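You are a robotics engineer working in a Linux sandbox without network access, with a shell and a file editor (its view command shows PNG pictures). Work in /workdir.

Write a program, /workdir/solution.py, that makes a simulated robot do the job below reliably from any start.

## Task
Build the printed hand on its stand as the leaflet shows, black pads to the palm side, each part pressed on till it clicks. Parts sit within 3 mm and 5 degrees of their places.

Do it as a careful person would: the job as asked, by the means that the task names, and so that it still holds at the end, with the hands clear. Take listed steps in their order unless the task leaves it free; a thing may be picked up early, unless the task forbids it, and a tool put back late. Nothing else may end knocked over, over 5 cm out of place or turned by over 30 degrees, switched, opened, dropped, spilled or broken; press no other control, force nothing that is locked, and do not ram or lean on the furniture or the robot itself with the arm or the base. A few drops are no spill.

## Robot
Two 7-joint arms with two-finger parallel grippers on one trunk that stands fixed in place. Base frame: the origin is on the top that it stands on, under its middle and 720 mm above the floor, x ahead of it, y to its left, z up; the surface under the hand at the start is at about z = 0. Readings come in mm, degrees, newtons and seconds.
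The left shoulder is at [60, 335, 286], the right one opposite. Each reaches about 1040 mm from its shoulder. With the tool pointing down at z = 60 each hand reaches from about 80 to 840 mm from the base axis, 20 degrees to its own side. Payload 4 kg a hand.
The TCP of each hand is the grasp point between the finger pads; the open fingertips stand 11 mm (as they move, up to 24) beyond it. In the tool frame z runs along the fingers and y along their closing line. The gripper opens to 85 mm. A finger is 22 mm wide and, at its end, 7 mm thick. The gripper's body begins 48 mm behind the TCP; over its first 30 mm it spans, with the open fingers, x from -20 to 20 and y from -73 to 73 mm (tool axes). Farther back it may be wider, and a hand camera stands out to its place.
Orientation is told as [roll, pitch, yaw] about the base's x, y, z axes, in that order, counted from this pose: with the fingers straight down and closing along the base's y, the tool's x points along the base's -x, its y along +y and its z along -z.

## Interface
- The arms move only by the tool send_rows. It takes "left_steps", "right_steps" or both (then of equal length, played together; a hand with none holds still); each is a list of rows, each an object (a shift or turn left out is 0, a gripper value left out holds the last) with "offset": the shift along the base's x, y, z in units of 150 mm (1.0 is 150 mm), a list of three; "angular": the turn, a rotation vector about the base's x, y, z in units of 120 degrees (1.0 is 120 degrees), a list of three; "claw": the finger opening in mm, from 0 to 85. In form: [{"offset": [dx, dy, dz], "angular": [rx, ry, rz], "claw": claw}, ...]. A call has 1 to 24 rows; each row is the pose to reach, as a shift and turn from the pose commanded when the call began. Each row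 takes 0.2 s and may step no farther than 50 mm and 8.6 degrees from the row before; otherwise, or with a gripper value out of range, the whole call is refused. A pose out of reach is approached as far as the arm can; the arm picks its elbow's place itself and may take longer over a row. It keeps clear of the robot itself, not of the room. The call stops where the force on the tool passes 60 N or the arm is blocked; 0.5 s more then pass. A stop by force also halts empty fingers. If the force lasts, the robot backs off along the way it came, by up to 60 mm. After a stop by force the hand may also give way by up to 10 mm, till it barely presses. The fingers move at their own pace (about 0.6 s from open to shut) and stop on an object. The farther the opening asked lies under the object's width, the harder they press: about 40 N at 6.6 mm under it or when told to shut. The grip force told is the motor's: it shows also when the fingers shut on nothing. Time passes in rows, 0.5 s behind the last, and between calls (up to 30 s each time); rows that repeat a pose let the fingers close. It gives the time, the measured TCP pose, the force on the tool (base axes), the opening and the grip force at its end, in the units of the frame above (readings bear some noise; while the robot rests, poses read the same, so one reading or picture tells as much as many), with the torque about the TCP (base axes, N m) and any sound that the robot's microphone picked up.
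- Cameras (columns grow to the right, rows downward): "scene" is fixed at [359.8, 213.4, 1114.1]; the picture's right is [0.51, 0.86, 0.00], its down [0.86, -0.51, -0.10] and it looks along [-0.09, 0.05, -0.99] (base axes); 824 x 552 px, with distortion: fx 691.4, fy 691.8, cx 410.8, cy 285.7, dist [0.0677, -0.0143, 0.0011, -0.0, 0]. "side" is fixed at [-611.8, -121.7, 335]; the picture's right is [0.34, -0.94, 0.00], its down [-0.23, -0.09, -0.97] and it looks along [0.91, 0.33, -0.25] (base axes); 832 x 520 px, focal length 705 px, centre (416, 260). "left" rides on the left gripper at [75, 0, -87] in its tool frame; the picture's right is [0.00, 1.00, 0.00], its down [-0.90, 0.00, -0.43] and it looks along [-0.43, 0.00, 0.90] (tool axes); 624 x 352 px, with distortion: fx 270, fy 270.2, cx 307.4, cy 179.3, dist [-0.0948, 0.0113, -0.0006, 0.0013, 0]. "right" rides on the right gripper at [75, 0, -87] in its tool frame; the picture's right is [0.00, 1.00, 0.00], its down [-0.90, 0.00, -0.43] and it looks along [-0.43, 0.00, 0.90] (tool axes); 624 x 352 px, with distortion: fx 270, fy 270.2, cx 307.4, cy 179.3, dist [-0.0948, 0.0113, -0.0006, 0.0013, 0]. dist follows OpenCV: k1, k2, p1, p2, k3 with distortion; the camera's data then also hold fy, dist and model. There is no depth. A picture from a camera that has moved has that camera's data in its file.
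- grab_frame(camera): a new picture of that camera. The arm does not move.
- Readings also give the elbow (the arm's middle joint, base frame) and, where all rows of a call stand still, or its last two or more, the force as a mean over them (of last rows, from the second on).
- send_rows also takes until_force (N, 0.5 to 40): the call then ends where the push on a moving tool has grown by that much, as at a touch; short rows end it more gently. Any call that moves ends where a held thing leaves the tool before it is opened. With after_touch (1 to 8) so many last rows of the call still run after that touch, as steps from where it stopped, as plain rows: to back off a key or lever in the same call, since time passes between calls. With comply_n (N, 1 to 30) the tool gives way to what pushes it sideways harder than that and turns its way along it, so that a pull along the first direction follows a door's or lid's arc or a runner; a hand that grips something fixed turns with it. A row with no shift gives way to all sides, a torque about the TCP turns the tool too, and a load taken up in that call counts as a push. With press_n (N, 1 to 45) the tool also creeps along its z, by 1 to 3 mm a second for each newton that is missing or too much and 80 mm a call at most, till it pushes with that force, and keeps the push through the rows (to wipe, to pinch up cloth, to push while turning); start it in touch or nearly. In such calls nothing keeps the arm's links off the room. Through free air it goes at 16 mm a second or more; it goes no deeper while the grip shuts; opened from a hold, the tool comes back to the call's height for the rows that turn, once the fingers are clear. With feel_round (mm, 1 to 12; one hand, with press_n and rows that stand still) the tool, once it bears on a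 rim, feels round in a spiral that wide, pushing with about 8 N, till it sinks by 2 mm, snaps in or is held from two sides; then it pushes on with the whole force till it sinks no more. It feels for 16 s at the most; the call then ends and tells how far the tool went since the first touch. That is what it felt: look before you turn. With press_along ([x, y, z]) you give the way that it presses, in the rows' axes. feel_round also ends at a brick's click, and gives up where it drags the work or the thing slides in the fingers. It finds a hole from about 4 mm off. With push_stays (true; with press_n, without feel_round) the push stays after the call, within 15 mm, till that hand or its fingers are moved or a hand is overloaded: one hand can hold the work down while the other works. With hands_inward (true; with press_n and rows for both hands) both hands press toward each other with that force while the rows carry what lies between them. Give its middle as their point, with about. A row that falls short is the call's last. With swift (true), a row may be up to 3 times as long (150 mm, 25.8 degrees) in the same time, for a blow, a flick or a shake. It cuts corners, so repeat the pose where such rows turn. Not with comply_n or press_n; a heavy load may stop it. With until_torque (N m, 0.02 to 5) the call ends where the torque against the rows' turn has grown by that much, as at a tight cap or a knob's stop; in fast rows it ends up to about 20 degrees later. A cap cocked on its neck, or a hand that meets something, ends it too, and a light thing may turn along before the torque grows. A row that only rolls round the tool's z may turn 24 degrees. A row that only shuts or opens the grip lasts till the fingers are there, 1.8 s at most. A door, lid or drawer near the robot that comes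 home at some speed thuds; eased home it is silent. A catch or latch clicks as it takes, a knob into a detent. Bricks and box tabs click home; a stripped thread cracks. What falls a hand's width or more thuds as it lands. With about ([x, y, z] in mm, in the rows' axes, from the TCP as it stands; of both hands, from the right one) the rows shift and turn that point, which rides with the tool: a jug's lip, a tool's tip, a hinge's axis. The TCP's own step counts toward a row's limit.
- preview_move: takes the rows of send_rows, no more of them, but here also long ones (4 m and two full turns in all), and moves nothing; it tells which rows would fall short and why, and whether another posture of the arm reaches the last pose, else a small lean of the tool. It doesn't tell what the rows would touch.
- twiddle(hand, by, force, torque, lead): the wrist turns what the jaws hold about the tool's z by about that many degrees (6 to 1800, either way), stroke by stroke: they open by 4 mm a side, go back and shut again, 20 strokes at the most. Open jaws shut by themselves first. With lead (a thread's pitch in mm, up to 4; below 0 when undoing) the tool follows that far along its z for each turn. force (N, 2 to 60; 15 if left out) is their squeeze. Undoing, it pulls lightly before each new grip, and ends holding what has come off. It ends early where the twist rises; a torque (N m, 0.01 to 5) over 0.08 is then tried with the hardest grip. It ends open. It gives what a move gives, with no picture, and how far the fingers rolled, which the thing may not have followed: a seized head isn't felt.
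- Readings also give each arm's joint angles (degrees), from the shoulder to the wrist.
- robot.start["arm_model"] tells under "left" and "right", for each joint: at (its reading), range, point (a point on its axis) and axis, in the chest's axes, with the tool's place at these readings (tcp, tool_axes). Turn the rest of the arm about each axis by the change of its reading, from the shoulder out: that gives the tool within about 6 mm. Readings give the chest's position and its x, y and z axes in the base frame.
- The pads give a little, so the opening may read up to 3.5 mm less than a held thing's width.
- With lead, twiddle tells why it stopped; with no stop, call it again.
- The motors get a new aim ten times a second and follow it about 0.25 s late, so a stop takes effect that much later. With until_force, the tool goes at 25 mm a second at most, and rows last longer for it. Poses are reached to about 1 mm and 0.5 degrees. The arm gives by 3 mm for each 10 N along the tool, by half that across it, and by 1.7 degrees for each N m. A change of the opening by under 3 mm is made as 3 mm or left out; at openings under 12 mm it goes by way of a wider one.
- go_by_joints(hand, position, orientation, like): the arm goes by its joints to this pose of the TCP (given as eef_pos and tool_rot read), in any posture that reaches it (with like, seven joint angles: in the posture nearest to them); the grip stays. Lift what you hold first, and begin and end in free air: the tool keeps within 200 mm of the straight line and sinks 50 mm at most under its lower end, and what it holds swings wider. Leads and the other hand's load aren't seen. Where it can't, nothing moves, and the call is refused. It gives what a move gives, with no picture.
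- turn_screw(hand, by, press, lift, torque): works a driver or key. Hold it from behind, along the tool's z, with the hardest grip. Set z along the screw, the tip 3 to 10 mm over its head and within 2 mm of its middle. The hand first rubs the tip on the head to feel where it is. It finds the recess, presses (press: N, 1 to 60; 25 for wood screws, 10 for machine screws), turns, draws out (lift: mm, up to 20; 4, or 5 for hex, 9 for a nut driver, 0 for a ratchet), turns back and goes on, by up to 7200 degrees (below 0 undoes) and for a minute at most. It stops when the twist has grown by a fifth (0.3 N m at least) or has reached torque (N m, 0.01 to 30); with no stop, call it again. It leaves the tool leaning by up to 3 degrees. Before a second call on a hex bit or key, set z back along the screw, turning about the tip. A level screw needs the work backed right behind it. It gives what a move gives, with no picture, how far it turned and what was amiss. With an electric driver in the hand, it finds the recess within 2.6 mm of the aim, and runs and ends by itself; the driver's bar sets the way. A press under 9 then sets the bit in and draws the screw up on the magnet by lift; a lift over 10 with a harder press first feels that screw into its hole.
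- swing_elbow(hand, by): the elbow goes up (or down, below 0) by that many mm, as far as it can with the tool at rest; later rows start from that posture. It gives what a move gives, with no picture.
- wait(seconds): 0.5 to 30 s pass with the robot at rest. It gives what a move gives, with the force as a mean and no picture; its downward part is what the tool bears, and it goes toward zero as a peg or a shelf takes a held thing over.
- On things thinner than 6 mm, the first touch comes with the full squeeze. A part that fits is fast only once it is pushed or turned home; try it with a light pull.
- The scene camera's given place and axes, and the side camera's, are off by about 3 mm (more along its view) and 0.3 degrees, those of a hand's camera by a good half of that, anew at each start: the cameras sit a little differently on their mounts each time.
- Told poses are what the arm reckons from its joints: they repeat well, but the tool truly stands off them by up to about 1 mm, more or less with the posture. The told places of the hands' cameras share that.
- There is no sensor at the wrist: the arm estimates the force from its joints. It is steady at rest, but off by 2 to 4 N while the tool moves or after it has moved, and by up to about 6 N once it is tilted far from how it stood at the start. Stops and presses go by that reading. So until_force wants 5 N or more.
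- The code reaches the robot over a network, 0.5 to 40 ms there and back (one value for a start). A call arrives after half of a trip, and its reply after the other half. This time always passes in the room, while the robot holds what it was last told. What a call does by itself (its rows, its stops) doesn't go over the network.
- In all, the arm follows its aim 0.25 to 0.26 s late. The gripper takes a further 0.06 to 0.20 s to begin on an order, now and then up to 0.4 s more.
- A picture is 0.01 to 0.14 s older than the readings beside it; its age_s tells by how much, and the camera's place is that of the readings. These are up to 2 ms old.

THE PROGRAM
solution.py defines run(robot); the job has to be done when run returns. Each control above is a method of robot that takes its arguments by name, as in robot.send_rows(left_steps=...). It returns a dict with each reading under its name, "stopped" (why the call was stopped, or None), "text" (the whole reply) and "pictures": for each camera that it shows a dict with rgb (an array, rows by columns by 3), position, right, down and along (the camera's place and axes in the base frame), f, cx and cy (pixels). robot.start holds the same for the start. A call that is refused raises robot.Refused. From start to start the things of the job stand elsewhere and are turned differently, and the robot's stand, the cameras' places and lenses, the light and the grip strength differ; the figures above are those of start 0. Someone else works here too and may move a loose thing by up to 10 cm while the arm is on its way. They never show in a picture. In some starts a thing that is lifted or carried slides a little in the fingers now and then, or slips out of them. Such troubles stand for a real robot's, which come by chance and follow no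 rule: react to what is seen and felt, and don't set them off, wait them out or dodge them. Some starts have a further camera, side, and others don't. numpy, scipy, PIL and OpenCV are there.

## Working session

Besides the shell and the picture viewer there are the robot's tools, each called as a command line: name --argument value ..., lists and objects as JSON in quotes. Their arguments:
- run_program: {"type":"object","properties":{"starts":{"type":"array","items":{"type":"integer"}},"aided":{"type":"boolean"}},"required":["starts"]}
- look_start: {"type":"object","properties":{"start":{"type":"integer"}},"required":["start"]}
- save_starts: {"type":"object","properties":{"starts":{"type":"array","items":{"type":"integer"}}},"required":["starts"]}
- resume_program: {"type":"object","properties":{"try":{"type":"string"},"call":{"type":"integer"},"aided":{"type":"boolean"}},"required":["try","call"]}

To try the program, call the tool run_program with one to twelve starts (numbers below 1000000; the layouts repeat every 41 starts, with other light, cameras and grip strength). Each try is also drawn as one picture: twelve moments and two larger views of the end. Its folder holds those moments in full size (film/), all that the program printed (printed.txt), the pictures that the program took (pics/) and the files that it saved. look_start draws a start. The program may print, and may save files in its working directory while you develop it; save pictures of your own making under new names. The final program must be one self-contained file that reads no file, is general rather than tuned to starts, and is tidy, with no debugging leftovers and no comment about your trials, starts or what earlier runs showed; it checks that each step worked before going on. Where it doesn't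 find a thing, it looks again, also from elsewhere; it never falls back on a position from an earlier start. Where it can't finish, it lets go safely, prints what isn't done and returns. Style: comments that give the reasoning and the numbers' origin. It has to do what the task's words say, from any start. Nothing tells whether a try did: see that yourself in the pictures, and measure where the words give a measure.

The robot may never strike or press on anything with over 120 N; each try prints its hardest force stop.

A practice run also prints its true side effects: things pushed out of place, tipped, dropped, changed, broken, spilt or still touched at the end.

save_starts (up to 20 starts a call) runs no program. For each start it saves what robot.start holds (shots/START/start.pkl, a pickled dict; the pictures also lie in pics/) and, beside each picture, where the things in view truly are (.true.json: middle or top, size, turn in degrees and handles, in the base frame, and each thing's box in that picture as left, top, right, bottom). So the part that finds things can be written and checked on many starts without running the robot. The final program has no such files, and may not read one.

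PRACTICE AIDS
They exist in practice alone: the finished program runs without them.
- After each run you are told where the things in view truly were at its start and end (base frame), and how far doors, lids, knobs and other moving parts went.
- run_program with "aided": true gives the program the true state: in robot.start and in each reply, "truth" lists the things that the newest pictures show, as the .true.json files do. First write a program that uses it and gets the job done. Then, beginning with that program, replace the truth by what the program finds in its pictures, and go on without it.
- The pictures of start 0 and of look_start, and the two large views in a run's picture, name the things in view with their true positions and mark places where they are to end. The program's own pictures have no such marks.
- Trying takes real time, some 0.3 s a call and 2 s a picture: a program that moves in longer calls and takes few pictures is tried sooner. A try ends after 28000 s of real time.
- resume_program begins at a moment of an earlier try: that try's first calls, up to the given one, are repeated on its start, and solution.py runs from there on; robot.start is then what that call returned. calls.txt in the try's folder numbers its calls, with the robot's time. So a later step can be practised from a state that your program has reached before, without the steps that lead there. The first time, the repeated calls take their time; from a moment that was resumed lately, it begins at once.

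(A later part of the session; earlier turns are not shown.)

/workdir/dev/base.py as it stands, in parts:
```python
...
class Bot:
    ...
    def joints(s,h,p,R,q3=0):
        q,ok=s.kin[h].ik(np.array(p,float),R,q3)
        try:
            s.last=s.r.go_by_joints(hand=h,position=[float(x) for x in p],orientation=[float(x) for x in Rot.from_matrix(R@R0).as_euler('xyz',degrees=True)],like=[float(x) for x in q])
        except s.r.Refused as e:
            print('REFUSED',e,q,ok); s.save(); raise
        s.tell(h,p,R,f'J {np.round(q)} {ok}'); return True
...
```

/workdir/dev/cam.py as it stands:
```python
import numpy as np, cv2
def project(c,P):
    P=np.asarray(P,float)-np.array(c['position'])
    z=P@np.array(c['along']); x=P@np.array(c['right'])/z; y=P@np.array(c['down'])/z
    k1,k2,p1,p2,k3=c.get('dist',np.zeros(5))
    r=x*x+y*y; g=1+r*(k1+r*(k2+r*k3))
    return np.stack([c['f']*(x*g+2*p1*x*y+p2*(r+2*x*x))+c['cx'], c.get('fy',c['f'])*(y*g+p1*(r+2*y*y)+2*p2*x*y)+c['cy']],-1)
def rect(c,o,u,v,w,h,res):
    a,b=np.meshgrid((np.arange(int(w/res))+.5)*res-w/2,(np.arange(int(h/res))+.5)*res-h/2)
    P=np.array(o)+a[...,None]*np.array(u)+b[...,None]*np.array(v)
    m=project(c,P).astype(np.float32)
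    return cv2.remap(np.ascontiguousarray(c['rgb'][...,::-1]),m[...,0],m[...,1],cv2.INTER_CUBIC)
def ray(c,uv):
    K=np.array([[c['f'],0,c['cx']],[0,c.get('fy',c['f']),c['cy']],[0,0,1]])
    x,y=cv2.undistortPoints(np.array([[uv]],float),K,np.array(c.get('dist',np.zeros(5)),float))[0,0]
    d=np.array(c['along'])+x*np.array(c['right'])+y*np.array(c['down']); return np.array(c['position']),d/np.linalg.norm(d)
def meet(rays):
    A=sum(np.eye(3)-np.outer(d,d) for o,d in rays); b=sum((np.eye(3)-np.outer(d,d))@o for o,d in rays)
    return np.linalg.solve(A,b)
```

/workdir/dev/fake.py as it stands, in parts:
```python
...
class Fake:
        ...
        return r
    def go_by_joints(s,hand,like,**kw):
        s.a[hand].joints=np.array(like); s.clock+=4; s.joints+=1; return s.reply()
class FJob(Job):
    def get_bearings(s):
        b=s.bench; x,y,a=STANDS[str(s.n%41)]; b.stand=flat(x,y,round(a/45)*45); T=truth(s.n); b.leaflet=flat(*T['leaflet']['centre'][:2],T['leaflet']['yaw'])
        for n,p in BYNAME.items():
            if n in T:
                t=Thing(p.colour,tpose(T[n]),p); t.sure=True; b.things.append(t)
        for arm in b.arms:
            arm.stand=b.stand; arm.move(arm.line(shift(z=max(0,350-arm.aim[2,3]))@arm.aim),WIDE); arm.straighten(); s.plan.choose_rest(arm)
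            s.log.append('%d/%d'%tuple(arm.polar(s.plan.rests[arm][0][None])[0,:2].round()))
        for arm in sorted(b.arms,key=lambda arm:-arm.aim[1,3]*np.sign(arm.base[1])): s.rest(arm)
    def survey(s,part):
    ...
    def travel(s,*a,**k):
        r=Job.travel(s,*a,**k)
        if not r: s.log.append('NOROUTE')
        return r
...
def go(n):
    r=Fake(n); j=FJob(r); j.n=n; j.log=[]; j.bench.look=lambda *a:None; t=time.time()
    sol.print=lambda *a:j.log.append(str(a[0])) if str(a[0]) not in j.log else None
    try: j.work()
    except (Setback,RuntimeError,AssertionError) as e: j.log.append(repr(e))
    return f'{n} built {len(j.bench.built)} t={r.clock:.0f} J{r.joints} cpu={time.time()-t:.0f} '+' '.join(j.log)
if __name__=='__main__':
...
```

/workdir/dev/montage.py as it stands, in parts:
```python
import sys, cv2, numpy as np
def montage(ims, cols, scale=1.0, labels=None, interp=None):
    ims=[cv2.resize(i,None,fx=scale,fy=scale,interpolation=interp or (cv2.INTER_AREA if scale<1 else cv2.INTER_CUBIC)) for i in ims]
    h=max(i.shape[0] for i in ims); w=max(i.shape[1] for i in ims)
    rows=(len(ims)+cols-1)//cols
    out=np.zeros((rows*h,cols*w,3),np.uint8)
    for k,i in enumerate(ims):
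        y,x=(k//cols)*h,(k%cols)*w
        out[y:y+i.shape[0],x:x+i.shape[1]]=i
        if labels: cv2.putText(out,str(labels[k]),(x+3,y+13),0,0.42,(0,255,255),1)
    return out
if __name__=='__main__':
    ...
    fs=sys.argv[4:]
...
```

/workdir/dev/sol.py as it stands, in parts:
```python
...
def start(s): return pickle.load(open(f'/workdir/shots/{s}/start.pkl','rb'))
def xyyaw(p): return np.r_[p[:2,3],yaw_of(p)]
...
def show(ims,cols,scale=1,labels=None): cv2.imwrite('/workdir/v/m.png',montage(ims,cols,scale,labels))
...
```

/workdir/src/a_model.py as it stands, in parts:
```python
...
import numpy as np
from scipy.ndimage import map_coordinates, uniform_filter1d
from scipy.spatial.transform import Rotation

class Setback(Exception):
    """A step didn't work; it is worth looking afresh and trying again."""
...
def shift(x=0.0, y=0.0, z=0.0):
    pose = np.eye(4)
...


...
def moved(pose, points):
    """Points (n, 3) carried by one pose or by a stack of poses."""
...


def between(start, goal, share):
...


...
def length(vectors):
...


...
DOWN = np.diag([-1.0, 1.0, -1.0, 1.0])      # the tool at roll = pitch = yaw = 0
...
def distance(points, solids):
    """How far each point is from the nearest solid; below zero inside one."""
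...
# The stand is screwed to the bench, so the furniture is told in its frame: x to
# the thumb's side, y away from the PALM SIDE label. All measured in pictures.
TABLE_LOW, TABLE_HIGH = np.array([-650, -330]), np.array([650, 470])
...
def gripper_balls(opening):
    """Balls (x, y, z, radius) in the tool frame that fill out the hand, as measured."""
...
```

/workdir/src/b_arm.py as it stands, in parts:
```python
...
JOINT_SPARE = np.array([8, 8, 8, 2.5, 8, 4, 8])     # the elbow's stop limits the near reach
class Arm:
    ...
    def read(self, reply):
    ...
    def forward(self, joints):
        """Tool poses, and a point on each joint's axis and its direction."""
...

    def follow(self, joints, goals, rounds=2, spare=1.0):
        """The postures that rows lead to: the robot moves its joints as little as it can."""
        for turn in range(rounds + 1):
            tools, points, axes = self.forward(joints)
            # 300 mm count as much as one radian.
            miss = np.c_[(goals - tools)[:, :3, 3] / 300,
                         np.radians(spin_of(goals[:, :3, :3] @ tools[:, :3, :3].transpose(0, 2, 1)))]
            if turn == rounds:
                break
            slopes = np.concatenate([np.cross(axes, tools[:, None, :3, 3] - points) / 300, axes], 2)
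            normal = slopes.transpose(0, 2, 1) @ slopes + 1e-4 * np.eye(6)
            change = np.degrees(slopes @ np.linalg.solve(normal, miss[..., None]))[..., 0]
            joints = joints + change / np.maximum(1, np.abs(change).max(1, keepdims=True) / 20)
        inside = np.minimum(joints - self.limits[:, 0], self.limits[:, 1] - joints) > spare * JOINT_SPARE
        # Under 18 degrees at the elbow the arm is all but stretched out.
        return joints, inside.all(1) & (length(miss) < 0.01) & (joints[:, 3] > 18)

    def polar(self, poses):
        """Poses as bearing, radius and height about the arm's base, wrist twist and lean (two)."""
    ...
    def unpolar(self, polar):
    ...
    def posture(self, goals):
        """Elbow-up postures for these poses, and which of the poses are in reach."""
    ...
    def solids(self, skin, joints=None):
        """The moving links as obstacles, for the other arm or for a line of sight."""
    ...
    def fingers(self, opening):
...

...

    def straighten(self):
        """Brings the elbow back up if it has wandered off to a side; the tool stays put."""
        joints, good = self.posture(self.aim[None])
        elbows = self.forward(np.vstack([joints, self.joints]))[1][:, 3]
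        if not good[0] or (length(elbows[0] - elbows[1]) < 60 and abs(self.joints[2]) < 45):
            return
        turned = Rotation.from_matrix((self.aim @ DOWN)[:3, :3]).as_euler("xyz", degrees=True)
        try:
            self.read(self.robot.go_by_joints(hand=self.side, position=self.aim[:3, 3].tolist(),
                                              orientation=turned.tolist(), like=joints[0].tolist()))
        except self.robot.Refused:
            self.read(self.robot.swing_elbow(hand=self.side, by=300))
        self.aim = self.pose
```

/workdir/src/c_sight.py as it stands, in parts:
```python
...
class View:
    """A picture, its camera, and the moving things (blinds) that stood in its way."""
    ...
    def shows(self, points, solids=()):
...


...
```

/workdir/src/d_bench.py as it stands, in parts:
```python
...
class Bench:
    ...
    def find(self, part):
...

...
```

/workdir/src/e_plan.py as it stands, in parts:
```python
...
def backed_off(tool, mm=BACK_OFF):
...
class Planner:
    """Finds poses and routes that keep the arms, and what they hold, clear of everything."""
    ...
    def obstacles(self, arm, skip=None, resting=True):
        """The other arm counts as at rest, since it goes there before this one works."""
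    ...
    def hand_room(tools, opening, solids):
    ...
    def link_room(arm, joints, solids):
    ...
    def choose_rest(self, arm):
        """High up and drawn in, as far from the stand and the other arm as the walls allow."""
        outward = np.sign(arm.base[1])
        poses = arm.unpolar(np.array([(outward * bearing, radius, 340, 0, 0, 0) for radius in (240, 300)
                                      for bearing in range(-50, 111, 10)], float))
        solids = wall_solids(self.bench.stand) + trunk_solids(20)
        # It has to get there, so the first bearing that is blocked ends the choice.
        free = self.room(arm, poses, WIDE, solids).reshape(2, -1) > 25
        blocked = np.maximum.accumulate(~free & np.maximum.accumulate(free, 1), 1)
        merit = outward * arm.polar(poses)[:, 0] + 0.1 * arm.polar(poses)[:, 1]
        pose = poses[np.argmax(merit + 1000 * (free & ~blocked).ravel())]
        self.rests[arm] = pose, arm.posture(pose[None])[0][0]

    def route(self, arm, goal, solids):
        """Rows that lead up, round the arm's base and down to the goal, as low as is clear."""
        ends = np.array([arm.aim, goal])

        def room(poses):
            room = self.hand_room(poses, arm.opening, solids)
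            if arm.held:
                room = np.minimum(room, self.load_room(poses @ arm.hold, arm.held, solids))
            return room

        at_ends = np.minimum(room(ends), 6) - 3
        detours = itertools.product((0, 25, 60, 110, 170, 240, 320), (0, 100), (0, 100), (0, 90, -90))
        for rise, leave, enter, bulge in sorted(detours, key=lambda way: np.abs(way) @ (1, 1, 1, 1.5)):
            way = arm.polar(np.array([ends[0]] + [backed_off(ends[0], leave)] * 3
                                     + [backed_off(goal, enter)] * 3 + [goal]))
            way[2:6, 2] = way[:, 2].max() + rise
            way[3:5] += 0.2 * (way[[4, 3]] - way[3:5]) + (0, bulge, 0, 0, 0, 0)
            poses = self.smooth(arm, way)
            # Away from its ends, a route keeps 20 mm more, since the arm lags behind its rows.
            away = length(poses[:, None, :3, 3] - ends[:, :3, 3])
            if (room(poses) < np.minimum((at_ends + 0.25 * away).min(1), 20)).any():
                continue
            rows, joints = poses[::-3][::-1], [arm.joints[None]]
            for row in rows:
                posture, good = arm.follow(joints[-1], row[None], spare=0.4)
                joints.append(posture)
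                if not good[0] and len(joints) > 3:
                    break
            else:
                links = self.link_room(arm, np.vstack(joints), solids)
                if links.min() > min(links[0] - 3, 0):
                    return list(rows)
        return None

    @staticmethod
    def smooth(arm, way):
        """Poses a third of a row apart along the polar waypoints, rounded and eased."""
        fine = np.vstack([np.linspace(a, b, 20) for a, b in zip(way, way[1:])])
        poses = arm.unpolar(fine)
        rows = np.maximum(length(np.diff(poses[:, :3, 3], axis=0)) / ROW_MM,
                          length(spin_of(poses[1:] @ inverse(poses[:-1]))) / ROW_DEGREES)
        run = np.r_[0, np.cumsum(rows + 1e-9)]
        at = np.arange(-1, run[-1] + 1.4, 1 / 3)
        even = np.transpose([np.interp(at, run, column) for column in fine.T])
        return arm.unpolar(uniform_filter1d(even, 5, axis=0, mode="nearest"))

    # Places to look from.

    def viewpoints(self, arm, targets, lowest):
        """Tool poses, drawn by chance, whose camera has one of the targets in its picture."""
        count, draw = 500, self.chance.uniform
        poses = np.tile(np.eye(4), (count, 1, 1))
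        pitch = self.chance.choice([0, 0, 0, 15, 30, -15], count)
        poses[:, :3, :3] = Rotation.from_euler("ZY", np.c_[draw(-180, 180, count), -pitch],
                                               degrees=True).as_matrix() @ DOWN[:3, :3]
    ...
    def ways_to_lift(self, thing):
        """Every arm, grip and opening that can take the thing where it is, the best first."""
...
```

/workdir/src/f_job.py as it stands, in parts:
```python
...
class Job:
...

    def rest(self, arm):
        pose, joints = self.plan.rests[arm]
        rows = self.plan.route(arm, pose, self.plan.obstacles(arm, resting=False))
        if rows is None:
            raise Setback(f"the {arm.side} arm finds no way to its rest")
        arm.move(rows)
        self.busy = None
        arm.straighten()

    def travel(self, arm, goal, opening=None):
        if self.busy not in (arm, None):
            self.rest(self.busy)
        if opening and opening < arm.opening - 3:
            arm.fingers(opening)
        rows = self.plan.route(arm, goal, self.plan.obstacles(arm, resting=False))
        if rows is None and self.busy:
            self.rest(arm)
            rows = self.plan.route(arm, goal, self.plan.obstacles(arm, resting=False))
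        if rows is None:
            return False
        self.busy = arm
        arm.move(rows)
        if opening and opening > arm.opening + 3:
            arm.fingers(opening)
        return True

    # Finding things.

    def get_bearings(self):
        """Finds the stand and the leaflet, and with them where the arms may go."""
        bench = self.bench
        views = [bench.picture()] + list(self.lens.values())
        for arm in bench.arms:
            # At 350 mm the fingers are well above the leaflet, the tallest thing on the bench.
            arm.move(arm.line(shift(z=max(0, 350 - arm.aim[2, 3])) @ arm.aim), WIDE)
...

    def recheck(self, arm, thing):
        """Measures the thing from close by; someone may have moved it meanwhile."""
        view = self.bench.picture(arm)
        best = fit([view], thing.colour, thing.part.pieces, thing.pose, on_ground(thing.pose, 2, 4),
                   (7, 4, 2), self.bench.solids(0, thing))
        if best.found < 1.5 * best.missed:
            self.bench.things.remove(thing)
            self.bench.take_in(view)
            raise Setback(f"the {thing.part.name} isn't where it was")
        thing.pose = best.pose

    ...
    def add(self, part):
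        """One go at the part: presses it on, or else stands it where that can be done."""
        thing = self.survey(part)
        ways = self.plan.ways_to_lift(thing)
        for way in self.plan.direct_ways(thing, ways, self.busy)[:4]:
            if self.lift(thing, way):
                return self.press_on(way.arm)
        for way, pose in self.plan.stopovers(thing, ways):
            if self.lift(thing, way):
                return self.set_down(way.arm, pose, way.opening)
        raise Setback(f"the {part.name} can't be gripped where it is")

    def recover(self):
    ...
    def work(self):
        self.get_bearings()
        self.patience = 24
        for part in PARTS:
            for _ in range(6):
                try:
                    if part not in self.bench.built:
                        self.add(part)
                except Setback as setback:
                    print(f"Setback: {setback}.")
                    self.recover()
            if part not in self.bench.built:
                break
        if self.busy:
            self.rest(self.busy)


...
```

```bash
cd /workdir && sed -i "s/+' '.join(j.log)$/+' '.join(j.log)[:170]/; s/s.log.append('NOROUTE')/s.log[-1]+='!'/" dev/fake.py && cat > dev/why.py <<'E'
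from fake import *
from collections import Counter
class Stop(Exception): pass
def names(s,arm):
    b=s.bench; N=['foot','plate','tube','head']+['stand']*3+['leaf']*4+['pillarL']*3+['pillarR']*3
    for p in b.built: N+=['built']*len(p.solids(np.eye(4),0))
    for t in b.things: N+=[t.part.name]*len(t.solids(0))
    return N+['wall']*3+['other']*5
orig=Planner.route
def route(s,arm,goal,solids):
    r=orig(s,arm,goal,solids)
    if r is not None: return r
    N=names(s,arm); ends=np.array([arm.aim,goal]); print(' ',arm.side,*arm.polar(ends).round().astype(int),arm.joints.round().astype(int))
    out=[]
    for rise in (0,110):
        way=arm.polar(np.array([ends[0]]*4+[goal]*4)); way[2:6,2]=way[:,2].max()+rise; poses=s.smooth(arm,way)
        rm=s.hand_room(poses,arm.opening,solids); k=rm.argmin(); o=f'hand {rm[k]:.0f}@{k}/{len(poses)} '+N[np.argmin([s.hand_room(poses[k:k+1],arm.opening,[x])[0] for x in solids])]
        q=arm.joints[None]; Q=[]; bad=None
        for i,p in enumerate(poses):
            q,g=arm.follow(q,p[None],spare=.4); Q.append(q[0])
            if not g[0] and bad is None: bad=(i,q[0].round().astype(int).tolist())
        Q=np.array(Q); rm=s.link_room(arm,Q,solids); k=rm.argmin()
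        out.append(o+f' link {rm[k]:.0f}@{k} '+N[np.argmin([s.link_room(arm,Q[k:k+1],[x])[0] for x in solids])]+f' {bad}')
    print('   ',' | '.join(out)); raise Stop
Planner.route=route
for n in sys.argv[1:]:
    print(n,end='')
    try: print(go(int(n)))
    except Stop: pass
E
export OMP_NUM_THREADS=1 OPENBLAS_NUM_THREADS=1; timeout 550 python dev/why.py 0 1 2 3 6 12 13 15 19 26 31 35
```

```text
0  left [-22 279 219  67   0   0] [-64 375  84 -21   0   0] [ -9   4 -33 121   3  56 -70]
    hand 10@51/64 other link 47@62 other None | hand 7@60/79 other link 47@77 other None
1  right [ 30 240 340   0   0   0] [ 71 688  93  16   0   0] [ 45 -10  13 109   2  81  -3]
    hand 29@59/62 thumb link link 34@0 wall (35, [66, 54, 2, 15, -2, 111, 15]) | hand 25@9/76 wall link 34@0 wall (34, [58, 38, 5, 25, -3, 117, 12])
2  right [  -1  366  350 -179    0    0] [-110  300  340    0    0    0] [120 -39  76  92  38  97 137]
    hand 155@0/51 wall link 57@4 pillarR (17, [94, -55, 57, 95, 48, 113, 173]) | hand 151@6/65 wall link 57@24 pillarR (13, [119, -36, 71, 72, 38, 115, 151])
3  left [-72 679 155 -18   0   0] [110 300 340   0   0   0] [ 62  65 -43  34  38  89   6]
    hand -45@54/127 wall link -23@59 wall (9, [68, 65, -42, 13, 39, 105, 13]) | hand -58@68/141 wall link -23@66 wall (9, [68, 65, -42, 13, 39, 105, 13])
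6  right [  74  668  130 -134   15  -14] [ 77 708 139  43   0   0] [  47   56  -43   66   24   54 -143]
    hand 18@45/75 palm link 22@72 other (70, [70, 74, -59, 18, 56, 96, 33]) | hand 12@72/89 other link 3@80 other (57, [68, 65, -55, 17, 46, 100, -18])
12  left [-50 322 196 -40   0   0] [-77 714  97 106   0   0] [-73 -34 -92 116 -37  67  87]
    hand 23@4/58 built link -13@20 tube (44, [-98, -70, -100, 18, -75, 106, -86]) | hand 25@0/73 built link 3@62 other (46, [-100, -61, -95, 20, -74, 116, -66])
13  left [-69 645 161  24   0   0] [-40 240 340   0   0   0] [ 68  53  -1  49   1  78 -24]
    hand 24@0/51 built link 24@42 wall (13, [68, 55, -1, 18, 1, 107, -24]) | hand 15@55/65 wall link 17@54 wall (13, [68, 55, -1, 18, 1, 107, -24])
15  right [-110  300  340    0    0    0] [ 63 681 139  29   0   0] [-81  -2  29 102   1  80  -1]
    hand -45@60/123 wall link -34@68 wall (87, [36, 53, -22, 17, 19, 110, 22]) | hand -63@73/138 wall link -32@73 wall (65, [-6, 37, -11, 27, 7, 116, 16])
19  left [110 300 340   0   0   0] [-75 687  97 -75   0   0] [-104   -1    6  102    0   80    0]
    hand -51@70/137 wall link -75@70 wall (95, [42, 56, -44, 16, 38, 112, 57]) | hand -90@75/152 wall link -75@78 wall (69, [-12, 38, -36, 30, 24, 116, 35])
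26  right [127 289  82  83   0   0] [ 73 429 192 152   0   0] [ -50  -22 -169  133   -9   26   98]
    hand -55@18/39 tube link -43@16 tube None | hand -43@24/54 tube link -22@22 tube None
31  left [-40 240 340   0   0   0] [-94 421 139 134   0   0] [ 60 -11  16 109   3  81  -4]
    hand 4@48/50 tube link 6@0 wall None | hand 4@63/65 tube link 4@7 wall None
35  right [-110  300  340    0    0    0] [ 88 503 137 110 -14  -5] [-111   -1    0  102    0   80    0]
    hand 3@116/134 other link 25@113 other None | hand -0@123/149 other link 28@120 other None
```

```bash
cd /workdir && cat runs/013_start6/out.txt | sed 's/F \[.*q \[/q [/' | cut -c1-190 | head -24; grep -h '^J' runs/011_start2/out.txt runs/011_start2/printed.txt -B1 2>/dev/null | sed 's/F \[.*q \[/q [/' | cut -c1-170 | head -20; ls runs/013_start6 runs/013_start6/pics | head -20
```

```text
M r 1.4 err [-0.4  0.6  0.5] [ 0.1 -0.  -0. ] q [ 22.  -1. -14.  98.  -0.  83. 144.] 
J [-30.   9.   0. 129.   0.  42.  40.] True l 7.8 err [-0.1 -0.1 -0.1] [-0.3  0.1  0. ] q [-33.   9.  -3. 128.   0.  43.  40.] 
M l 9.1 err [0.1 0.  0.1] [ 0.1 -0.  -0. ] q [-33.   9.  -3. 128.   0.  43.  40.] 
J [ 66.  25.   0. 107.  38. -21. 150.] True r 15.1 err [ 0.3 -0.1 -0.4] [-0.1  0.1 -0. ] q [ 66.  26.  -1. 107.  38. -20. 150.] 
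M l 15.8 err [-0.2 -0.1  0.5] [ 0.2  0.2 -0. ] q [-30.  12.   1. 130.   0.  38.  40.] 
M l 16.8 err [-0.4  0.  -0.7] [-0.1 -0.2 -0. ] q [-30.   4.   1. 124.  -0.  51.  41.] 
M l 20.0 err [0.7 0.3 0.4] [-0.1  0.  -0.2] q [-39.  12. -10. 130.   3.  38. 127.] 
M l 21.0 err [ 0.  -0.2  0.8] [ 0.3 -0.2  0.4] q [-40.   4. -10. 124.   1.  51. 129.] 
M l 22.2 err [-0.1 -0.1 -0.4] [-0.1  0.1  0. ] q [-40.   4. -10. 124.   1.  51. 129.] 
M l 23.6 err [-0.1  0.  -0.1] [0. 0. 0.] q [-40.   4. -10. 124.   1.  51. 129.] 
M l 27.7 err [-0.2  0.3  0. ] [ 0.2 -0.2 -0.2] q [-54.   0.  10. 108.  -0.  72.  43.] 
J [ 89. -10.   0. 116.  66.  83.  76.] True r 33.6 err [-0.2  0.  -0.2] [0.1 0.1 0.3] q [ 84. -10.  -4. 116.  65.  81.  76.] 
J [ -64.  -44.    0.  130.  -57.   60. -112.] True r 43.9 err [-0.1  0.3  0.2] [-0.3  0.1 -0. ] q [ -62.  -44.    0.  130.  -56.   59. -113.] 
J [57. 12.  0. 93. 61. 98. 69.] True r 53.7 err [-0.3  0.2  0.4] [ 0.2 -0.1 -0.1] q [55. 12. -3. 93. 61. 99. 68.] 
J [-32. -21.   0. 104.  39.  73. 118.] True r 58.5 err [0.2 0.4 0.2] [0.2 0.1 0.3] q [-33. -21.  -1. 104.  38.  73. 119.] 
J [-14.   8.   0.  62.  43.  95. 114.] True r 61.1 err [ 0.3 -0.4  0.5] [-0.1  0.1  0.1] q [-17.   8.  -3.  62.  44.  95. 114.] 
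J [ -27.  -10.    0.  116.  152. -133.  150.] False r 75.9 err [-0. -0.  0.] [ 0.2 -0.1 -0.2] q [  56.  -28.   54.  117.  145. -112.  113.] 
swing l 80.7 err [0. 0. 0.] [0. 0. 0.] q [-129.   36. -105.  106.   35.   85.   -2.] {'left hand out of reach, approached as far as the arm can': 'row 1'}
swing l 83.0 err [0. 0. 0.] [0. 0. 0.] q [-129.    6.  -71.  106.    6.   72.   36.] {'left hand out of reach, approached as far as the arm can': 'row 1'}
M r 1.4 err [-0.4  0.1 -0.7] [ 0.1 -0.3  0. ] q [ 92. -44.  52. 111.  34.  98. 136.] 
J [-75.   3.   0.  99.   0.  78.  -5.] True r 9.4 err [-0.1 -0.5 -0.1] [ 0.2  0.  -0.2] q [-73.   4.   2.  99.  -0.  78.  -6.] 
==== white palm
J [  27.   -6.    0.  127.    0.   58. -158.] True l 25.0 err [-0.   0.1 -0.1] [-0.1  0.2 -0.1] q [  21.   -6.   -5.  127.   -1.   58. -156.] 
--
M l 31.1 err [-0.1  0.2 -1.2] [ 0.1  0.1 -0.1] q [  25.   -7.   -2.  125.   -0.   63. -157.] 
J [  66.   31.    0.   74.    0.   74. -156.] True l 34.1 err [-0.3  0.  -0.5] [-0.   0.1  0.2] q [  66.   32.   -1.   74.    0.   74. -157.] 
--
==== red thumb link
J [ 64.   2.   0. 120.   0.  58.  33.] True l 54.8 err [-0.1 -0.3  0.4] [-0.1  0.1  0.2] q [ 59.   2.  -5. 120.   0.  58.  33.] 
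--
M l 61.3 err [-1.2  0.4  0.7] [ 0.1 -0.   0. ] q [ 58.   0.  -6. 117.   0.  62.  32.] 
J [  69.   40.    0.   59.    0.   81. -159.] True l 71.6 err [-0.1 -0.1  0.2] [0.1 0.1 0.2] q [  70.   40.    2.   59.   -2.   81. -158.] 
--
==== red thumb tip
J [59. 54.  0. 35.  0. 91. 77.] True l 93.8 err [ 0.  -0.2  0.3] [ 0.1 -0.1  0.1] q [59. 54.  0. 35.  0. 91. 77.] 
--
M l 100.6 err [-0.5  0.9 -0.7] [ 0.2 -0.2  0. ] q [59. 54. -1. 31.  1. 95. 76.] 
J [  69.   40.    0.   59.    0.   81. -159.] True l 113.1 err [-0.3  0.3 -0.4] [ 0.  -0.2 -0. ] q [  70.   40.    1.   60.   -1.   81. -158.] 
runs/013_start6:
calls.txt
film
film.png
log.pkl
out.txt
pics
printed.txt
solution.py

runs/013_start6/pics:
000_left.json
000_left.png
000_right.json
000_right.png
000_scene.json
000_scene.png
000_side.json
000_side.png
008_right.json
```

```bash
cd /workdir && python - <<'E'
s=open('src/e_plan.py').read()
a=s.index('    def route('); b=s.index('    # Places to look from.')
s=s[:a]+'''    def route(self, arm, goal, solids):
        """The quickest clear chain of joint moves to the goal, as poses and postures; or None.

        Rows would let the elbow wander off on long ways, so these go by the joints.
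        """
        ends = np.array([arm.aim, goal])
        poses = np.vstack([ends, self.waypoints(arm, ends)])
        joints, good = arm.posture(poses)
        good &= (self.hand_room(poses, arm.opening, solids) > 3) & (self.link_room(arm, joints, solids) > 0)
        good[:2], joints[0] = True, arm.joints
        poses, joints = poses[good], joints[good]
        balls = gripper_balls(arm.opening)
        if arm.held:
            load = arm.held.balls()
            balls = np.vstack([balls, np.c_[moved(arm.hold, load[:, :3]), load[:, 3]]])

        def gaps(tools, postures):
            places = moved(tools, balls[:, :3])
            # Staying 56 mm up clears any link, wherever it may have been moved to.
            return np.transpose([(distance(places, solids) - balls[:, 3]).min(1),
                                 (places[..., 2] - balls[:, 3]).min(1) - 50,
                                 self.link_room(arm, postures, solids)])

        at_ends = np.minimum(gaps(ends, joints[:2]) - 2, 3)
        slip = (ends - arm.forward(joints[:2])[0])[:, :3, 3]    # what the arm's model is off by

        def clear(i, j):
            postures = np.linspace(joints[i], joints[j], int(costs[i, j] / 1.5))
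            tools = arm.forward(postures)[0]
            tools[:, :3, 3] += np.linspace(*(slip[k] if k < 2 else np.zeros(3) for k in (i, j)), len(tools))
            # Near its ends a route may be as tight as they are; elsewhere it keeps 15 mm more.
            away = length(tools[:, None, :3, 3] - ends[:, :3, 3])[..., None]
            return (gaps(tools, postures) > np.minimum((at_ends + 0.1 * away).min(1), (15, 6, 5))).all()

        costs = np.abs(joints[:, None] - joints).max(2) + 20    # a stop takes as long as 20 degrees
        checked = set()
        for _ in range(600):
            before = dijkstra(costs, indices=0, return_predecessors=True)[1]
            if before[1] < 0:
                break
            chain = [1]
            while chain[0]:
                chain.insert(0, before[chain[0]])
            for leg in zip(chain, chain[1:]):
                if leg not in checked and not clear(*leg):
                    costs[leg] = costs[leg[::-1]] = 0
                    break
                checked.add(leg)
            else:
                return [(poses[k], joints[k]) for k in chain[1:]]
        return None

    @staticmethod
    def waypoints(arm, ends):
        """Poses behind and above both ends and between them, drawn in or not."""
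        first, last = arm.polar(ends)
        points = [arm.polar(backed_off(ends, mm)) for mm in (50, 110)]
        for end, far in ((first, last), (last, first), ((first + last) / 2,) * 2):
            points.append([(end[0], radius, end[2] + rise, *turned)
                           for rise in (45, 110, 200, 290) if end[2] + rise < 480
                           for radius in {end[1], max(end[1] - 90, 240), 280, min(end[1] + 90, 460)}
                           for turned in {tuple(end[3:]), (far[3], 0, 0)}])
        return arm.unpolar(np.vstack([each for each in points if len(each)]))

'''+s[b:]
s=s.replace("range(-50, 111, 10)","range(-50, 71, 10)")
open('src/e_plan.py','w').write(s)

s=open('src/a_model.py').read()
s=s.replace("from scipy.ndimage import map_coordinates, uniform_filter1d","from scipy.ndimage import map_coordinates\nfrom scipy.sparse.csgraph import dijkstra")
open('src/a_model.py','w').write(s)

s=open('src/b_arm.py').read()
i=s.index('    def straighten(')
s=s[:i]+'''    def swing(self, pose, joints):
        """Goes by the joints, in halves where the robot would find the arc too wide or deep."""
        postures = np.linspace(self.joints, joints, 9)
        tools = self.forward(postures)[0]
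        places = tools[:, :3, 3]
        if (length(places - np.linspace(places[0], places[-1], 9)).max() > 160
                or places[:, 2].min() < places[[0, -1], 2].min() - 35):
            self.swing(tools[4], postures[4])
            return self.swing(pose, joints)
        turned = Rotation.from_matrix((pose @ DOWN)[:3, :3]).as_euler("xyz", degrees=True)
        reply = self.robot.go_by_joints(hand=self.side, position=pose[:3, 3].tolist(),
                                        orientation=turned.tolist(), like=joints.tolist())
        self.read(reply)
        self.aim = self.pose
        if reply["stopped"]:
            raise Setback(reply["stopped"])
        self.aim = between(pose, self.pose, 0.3)
'''
s=s.replace("def follow(self, joints, goals, rounds=2, spare=1.0):","def follow(self, joints, goals, rounds=2):").replace("> spare * JOINT_SPARE","> JOINT_SPARE")
open('src/b_arm.py','w').write(s)

s=open('src/f_job.py').read()
a=s.index('    def rest('); b=s.index('    # Finding things.')
s=s[:a]+'''    def rest(self, arm):
        if not self.travel(arm, self.plan.rests[arm][0]):
            raise Setback(f"the {arm.side} arm finds no way to its rest")
        self.busy = None

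    def travel(self, arm, goal, opening=None):
        """Takes the hand to the goal, its fingers as narrow as may be; tells if there was a way."""
        if self.busy not in (arm, None):
            self.rest(self.busy)
        if opening and opening < arm.opening - 3:
            arm.fingers(opening)
        route = self.plan.route(arm, goal, self.plan.obstacles(arm, resting=False))
        if route is None:
            return False
        self.busy = arm
        try:
            for pose, joints in route:
                arm.swing(pose, joints)
        except self.bench.robot.Refused:
            return False
        if opening and opening > arm.opening + 3:
            arm.fingers(opening)
        return True

'''+s[b:]
s=s.replace("            arm.straighten()\n","")
open('src/f_job.py','w').write(s)

s=open('dev/fake.py').read()
s=s.replace("arm.straighten(); ","")
s=s.replace('''    def go_by_joints(s,hand,like,**kw):
        s.a[hand].joints=np.array(like); s.clock+=4; s.joints+=1; return s.reply()''','''    def go_by_joints(s,hand,like,position,orientation):
        a=s.a[hand]; s.clock+=.8+np.abs(a.joints-like).max()/20; a.joints=np.array(like); s.joints+=1
        a.pose=shift(*position); a.pose[:3,:3]=Rotation.from_euler('xyz',orientation,degrees=True).as_matrix()@DOWN[:3,:3]; return s.reply()''')
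s=s.replace("    def recheck(","    def recover(s): raise RuntimeError\n    def recheck(")
s=s.replace("            s.log.append('%d/%d'%tuple(arm.polar(s.plan.rests[arm][0][None])[0,:2].round()))\n","").replace("j.log=[]","j.log=['']")
open('dev/fake.py','w').write(s)
E
export OMP_NUM_THREADS=1 OPENBLAS_NUM_THREADS=1; timeout 570 python dev/fake.py | sed 's/Setback: //; s/RuntimeError()//; s/ be gripped where it is//'
```

```text
0 built 15 t=467 J59 cpu=9  l l l r-15> r r r l-45(45)> r l l l l l r-15> r l l
1 built 15 t=517 J73 cpu=12  l r r l l58(118)> l l r-15> r r r30> r r(48) l l l-15> r r-15> r l
2 built 15 t=500 J67 cpu=10  r r r l> l l-15> l l r r l(56) r r l-15(45)> l r r r
3 built 15 t=498 J69 cpu=13  r l> l r l(62) r-15> r r r l r r(48) r-45(45)> r r-15> r r r r
4 built 15 t=489 J65 cpu=12  r l(62) r r r r r-45(80)> r r r r-15> r r r l-15> l l-15> l l
5 built 7 t=270 J40 cpu=10  r r r-30(43)> r l r r l15> r the short yellow link can't. 
6 built 15 t=526 J77 cpu=10  r20> r r l15> r l l30> l r r l l r r l l l l
7 built 7 t=195 J25 cpu=7  r r r r r-30> r r r the short yellow link can't. 
8 built 7 t=327 J47 cpu=7  l15 l> r l l-15> r(45) l l> r l the short yellow link can't. 
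9 built 15 t=501 J63 cpu=8  l l r l15> l l15> l l l-15> l l l r l l15> l r(75) l-15> l l
10 built 1 t=42 J6 cpu=4  l15 the thumb link can't. 
11 built 7 t=215 J29 cpu=5  l l r r r r l the short yellow link can't. 
12 built 15 t=511 J73 cpu=8  l l r l l r r l l(51) l l l l30> l r l15> r
13 built 15 t=461 J57 cpu=6  l r r r r l15> l r r r r r r l30> r r r15> r
14 built 10 t=356 J48 cpu=11  l15 l r-15> r l30> l l l l l r-30> l r the short blue link can't. 
15 built 2 t=93 J15 cpu=2  r r l15>! no clear way for the thumb tip. 
16 built 7 t=196 J22 cpu=5  l-15 l l(41) l l l l the short yellow link can't. 
17 built 2 t=64 J8 cpu=3  l l the thumb tip can't. 
18 built 15 t=487 J62 cpu=10  l l-15> l l(41) l l l-15> l l l l l r r r-15> r l-30> l l
19 built 7 t=253 J38 cpu=7  r l l l r-30> l l-30> l l-15> l the short yellow link can't. 
20 built 15 t=485 J59 cpu=9  r r r15> r r-15> r r l-30> l l l l l r r r r r
21 built 15 t=538 J81 cpu=10  l r l30> l l l> l r-30> r l r(49) r l l l-15> l r r r
22 built 7 t=247 J33 cpu=8  r r r l(46) l r l the short yellow link can't. 
23 built 15 t=519 J72 cpu=7  l l r-15> r r r l l(48) l r l r-15(51)> r l l l-15> l r(88)
24 built 14 t=518 J69 cpu=14  l l-15> r r r r r r l l> r r r(47) r l-15> r l-15> l r-45(45)> l! l! l(41)! l(51)! l! l> l! no clear way for the blue fingertip. 
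25 built 11 t=358 J48 cpu=7  l l(49) l-15> l l r r l l l r-15> r l the yellow fingertip can't. 
26 built 3 t=163 J27 cpu=8  l l r15> r l-15> r! the left arm finds no way to its rest. 
27 built 15 t=472 J53 cpu=8  r-15 r l l-15> l l l-15> l l l l l l-15> l l l l r
28 built 15 t=591 J92 cpu=15  l l l r(59) r r30> r l-15> l r(43) l-15> l l r r r-15> r r l15> r
29 built 7 t=264 J40 cpu=10  l15 r-15> r l l(43) l> l r-30(91)> r r the short yellow link can't. 
30 built 12 t=449 J58 cpu=13  l-15 l30> l r r r-30> r r l l l(73) l(41) l-15> l l15> l the orange fingertip can't. 
31 built 15 t=511 J62 cpu=13  l> l l-15(41)> l l r r-30> l(41) l(41) r r r r r r r r r
32 built 7 t=240 J33 cpu=8  l15 l-15> l l r l l l-15> l the short yellow link can't. 
33 built 14 t=428 J55 cpu=10  l r-15> r r r r r r l r r r r l30> r l15> l the blue fingertip can't. 
34 built 7 t=233 J34 cpu=6  l15 l l l> r r-15> r r r the short yellow link can't. 
35 built 7 t=264 J35 cpu=9  r r-15> r l(63) l-15> l l-15> l l-30> l l the short yellow link can't. 
36 built 15 t=457 J59 cpu=5  l l r l r(62) r r r r-15> r r l l r l l
37 built 4 t=143 J19 cpu=4  r15 r l-30> r r the long orange link can't. 
38 built 7 t=194 J23 cpu=7  r r r r r l l the short yellow link can't. 
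39 built 13 t=446 J57 cpu=9  l l r r r r l(67) l l15> l r-15> r l r15> r r the green fingertip can't. 
40 built 7 t=255 J37 cpu=10  l l l r-30> r r r l> l the short yellow link can't. 
```

```bash
cd /workdir && cat > dev/why.py <<'E'
from fake import *
class Stop(Exception): pass
def names(s,arm,skip=None):
    b=s.bench; N=['foot','plate','tube','head']+['stand']*3+['leaf']*4+['pillarL']*3+['pillarR']*3
    for p in b.built: N+=['B:'+p.name]*len(p.solids(np.eye(4),0))
    for t in b.things:
        if t is not skip: N+=[t.part.name]*len(t.solids(0))
    return N+['wall']*3+['other']*5
def explain(s,arm,tools,op,skip=None):
    S=s.obstacles(arm,skip); N=names(s,arm,skip); B=gripper_balls(op); P=moved(tools,B[:,:3])
    D=np.array([distance(P,[x])-B[:,3] for x in S]); i,j,k=np.unravel_index(D.argmin(),D.shape)
    q,g=arm.posture(tools); L=np.array([s.link_room(arm,q,[x]).min() for x in S]); p=arm.polar(tools[:1])[0].round().astype(int)
    return f"{arm.side[0]} r{p[1]} tw{p[3]}"+(f" hand {D.min():.1f} {N[i]} {B[k].round().astype(int).tolist()}" if D.min()<0 else '')+(f" link {L.min():.0f} {N[L.argmin()]}" if L.min()<0 else '')+('' if g.all() else ' X')
add=Job.add
def add2(s,part):
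    try: add(s,part)
    except Setback as e:
        t=s.bench.find(part); o=f'{s.n} {e} '
        if t:
            o+=f'{len(s.plan.ways_to_lift(t))} {xyyaw(t.pose).round()}'
            o+='\n   '+' | '.join(explain(s.plan,a,np.array([shift(z=z)@a.stand@part.seat@g.tool for z in(0,30,65)]),part.width+12) for a in s.bench.arms for g in part.grips if g.direct and not g.lean)
        else: o+=str([a.polar(a.aim[None])[0].round().tolist() for a in s.bench.arms])
        raise Stop(o)
Job.add=add2
def g2(n):
    try: return go(int(n))
    except Stop as e: return str(e)
from multiprocessing import Pool
for l in Pool(2).imap(g2,sys.argv[1:]): print(l)
E
export OMP_NUM_THREADS=1 OPENBLAS_NUM_THREADS=1; timeout 550 python dev/why.py 5 7 8 10 14 15 17 24 25 26 30 33 37 39
```

```text
5 the short yellow link can't be gripped where it is 34 [122.  85. 129.]
   l r482 tw155 | l r482 tw-25 | r r306 tw43 | r r306 tw-137
7 the short yellow link can't be gripped where it is 6 [ 239. -258.   43.]
   l r490 tw155 | l r490 tw-25 | r r301 tw44 | r r301 tw-136
8 the short yellow link can't be gripped where it is 16 [214. 432.  56.]
   l r171 tw105 X | l r171 tw-75 X | r r639 tw15 | r r639 tw-165
10 the thumb link can't be gripped where it is 0 [143. 263. -34.]
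   l r251 tw139 | l r251 tw-41 | r r497 tw19 | r r497 tw-161
14 the short blue link can't be gripped where it is 0 [-16.  76. -40.]
   l r268 tw76 | l r268 tw-104 | r r568 tw-21 | r r568 tw159
15 no clear way for the thumb tip [[-80.0, 735.0, 82.0, -69.0, -14.0, -5.0], [-70.0, 300.0, 340.0, -0.0, 0.0, 0.0]]
17 the thumb tip can't be gripped where it is 0 [ 72. -58.  47.]
   l r255 tw89 | l r255 tw-91 | r r518 tw-24 | r r518 tw156
24 no clear way for the blue fingertip [[-77.0, 713.0, 82.0, 137.0, 0.0, 0.0], [-70.0, 300.0, 340.0, -0.0, 0.0, 0.0]]
25 the yellow fingertip can't be gripped where it is 0 [-29.  70. 167.]
   l r291 tw67 | l r291 tw-113 | r r615 tw-19 | r r615 tw161
26 the left arm finds no way to its rest 18 [-112.  -98.  120.]
   l r266 tw87 | l r266 tw-93 | r r519 tw-23 | r r519 tw157
30 the orange fingertip can't be gripped where it is 0 [ 155. -213. -158.]
   l r498 tw161 | l r498 tw-19 | r r248 tw40 | r r248 tw-140
33 the blue fingertip can't be gripped where it is 0 [ 75.  13. 139.]
   l r651 tw-157 | l r651 tw23 | r r252 tw122 | r r252 tw-58
37 the long orange link can't be gripped where it is 0 [-34. -67.  68.]
   l r269 tw82 | l r269 tw-98 | r r544 tw-22 | r r544 tw158
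39 the green fingertip can't be gripped where it is 0 [ 239. -271.   89.]
   l r511 tw157 | l r511 tw-23 | r r279 tw47 | r r279 tw-133
```

```bash
cd /workdir && cat > dev/t15.py <<'E'
from sol import *
from cam import rect
def grid(im,w,h,res,step,z0):
    for a in range(-400,1000,step):
        x=int((a+w/2)/res); cv2.putText(im,str(a),(x-8,20),0,.35,(0,0,255))
        for b in range(-400,1000,step):
            y=int((h/2-(b-z0))/res); cv2.circle(im,(x,y),1,(255,0,255),-1)
        y=int((h/2-(a-z0))/res); cv2.putText(im,str(a),(2,y+4),0,.35,(0,0,255))
    return im
c=[]
for s in range(43):
    p=start(s)['pictures'].get('side')
    if p and View(p).shows(np.array([[0,0,0.],[0,0,150]])).all():
        e=p['position']; c.append((round(np.degrees(np.arctan2(e[1],e[0]))),round(np.degrees(np.arctan2(e[2]-60,length(e[:2])))),round(length(e)),s))
print(sorted(c))
ims=[]
for az,el,d,s in sorted(c,key=lambda x:x[1]+x[2]/40)[:6]:
    p=start(s)['pictures']['side']; a=np.radians(az)
    im=rect(p,[0,0,70],[-np.sin(a),np.cos(a),0],[0,0,-1],270,220,.55); im=(255*(im/255)**.6).astype(np.uint8)
    cv2.putText(im,f'{s} az{az} el{el}',(300,390),0,.5,(0,0,0)); ims.append(grid(im,270,220,.55,25,70))
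show(ims,3)
E
python dev/t15.py
```

```text
[(-169, 24, 708, 0), (-138, 35, 866, 27), (-117, 23, 1385, 4), (-108, 24, 1135, 7), (-75, 14, 1273, 33), (-74, 19, 1361, 31), (-65, 20, 1433, 24), (-60, 19, 1385, 13), (-58, 27, 1015, 16), (-56, 21, 1238, 38), (-56, 30, 932, 11), (-54, 25, 881, 34), (45, 31, 971, 3), (51, 16, 1311, 41), (54, 16, 1715, 42), (55, 16, 1323, 23), (60, 17, 1150, 12), (60, 17, 1335, 14), (64, 21, 1062, 6), (65, 13, 1349, 1), (65, 14, 1278, 17), (65, 16, 1281, 10), (65, 18, 1449, 29), (67, 13, 1286, 9), (67, 15, 1255, 26), (69, 18, 1191, 36), (69, 18, 1254, 19), (70, 32, 923, 20), (71, 21, 1182, 37), (73, 17, 967, 2), (73, 21, 1114, 40), (77, 14, 1122, 25), (77, 18, 975, 30), (82, 22, 1090, 21), (82, 25, 930, 15), (84, 27, 1096, 32), (100, 61, 1010, 5), (109, 25, 1200, 8), (116, 16, 1906, 18), (122, 13, 2888, 28), (127, 32, 1234, 22), (130, 17, 1309, 35)]
```

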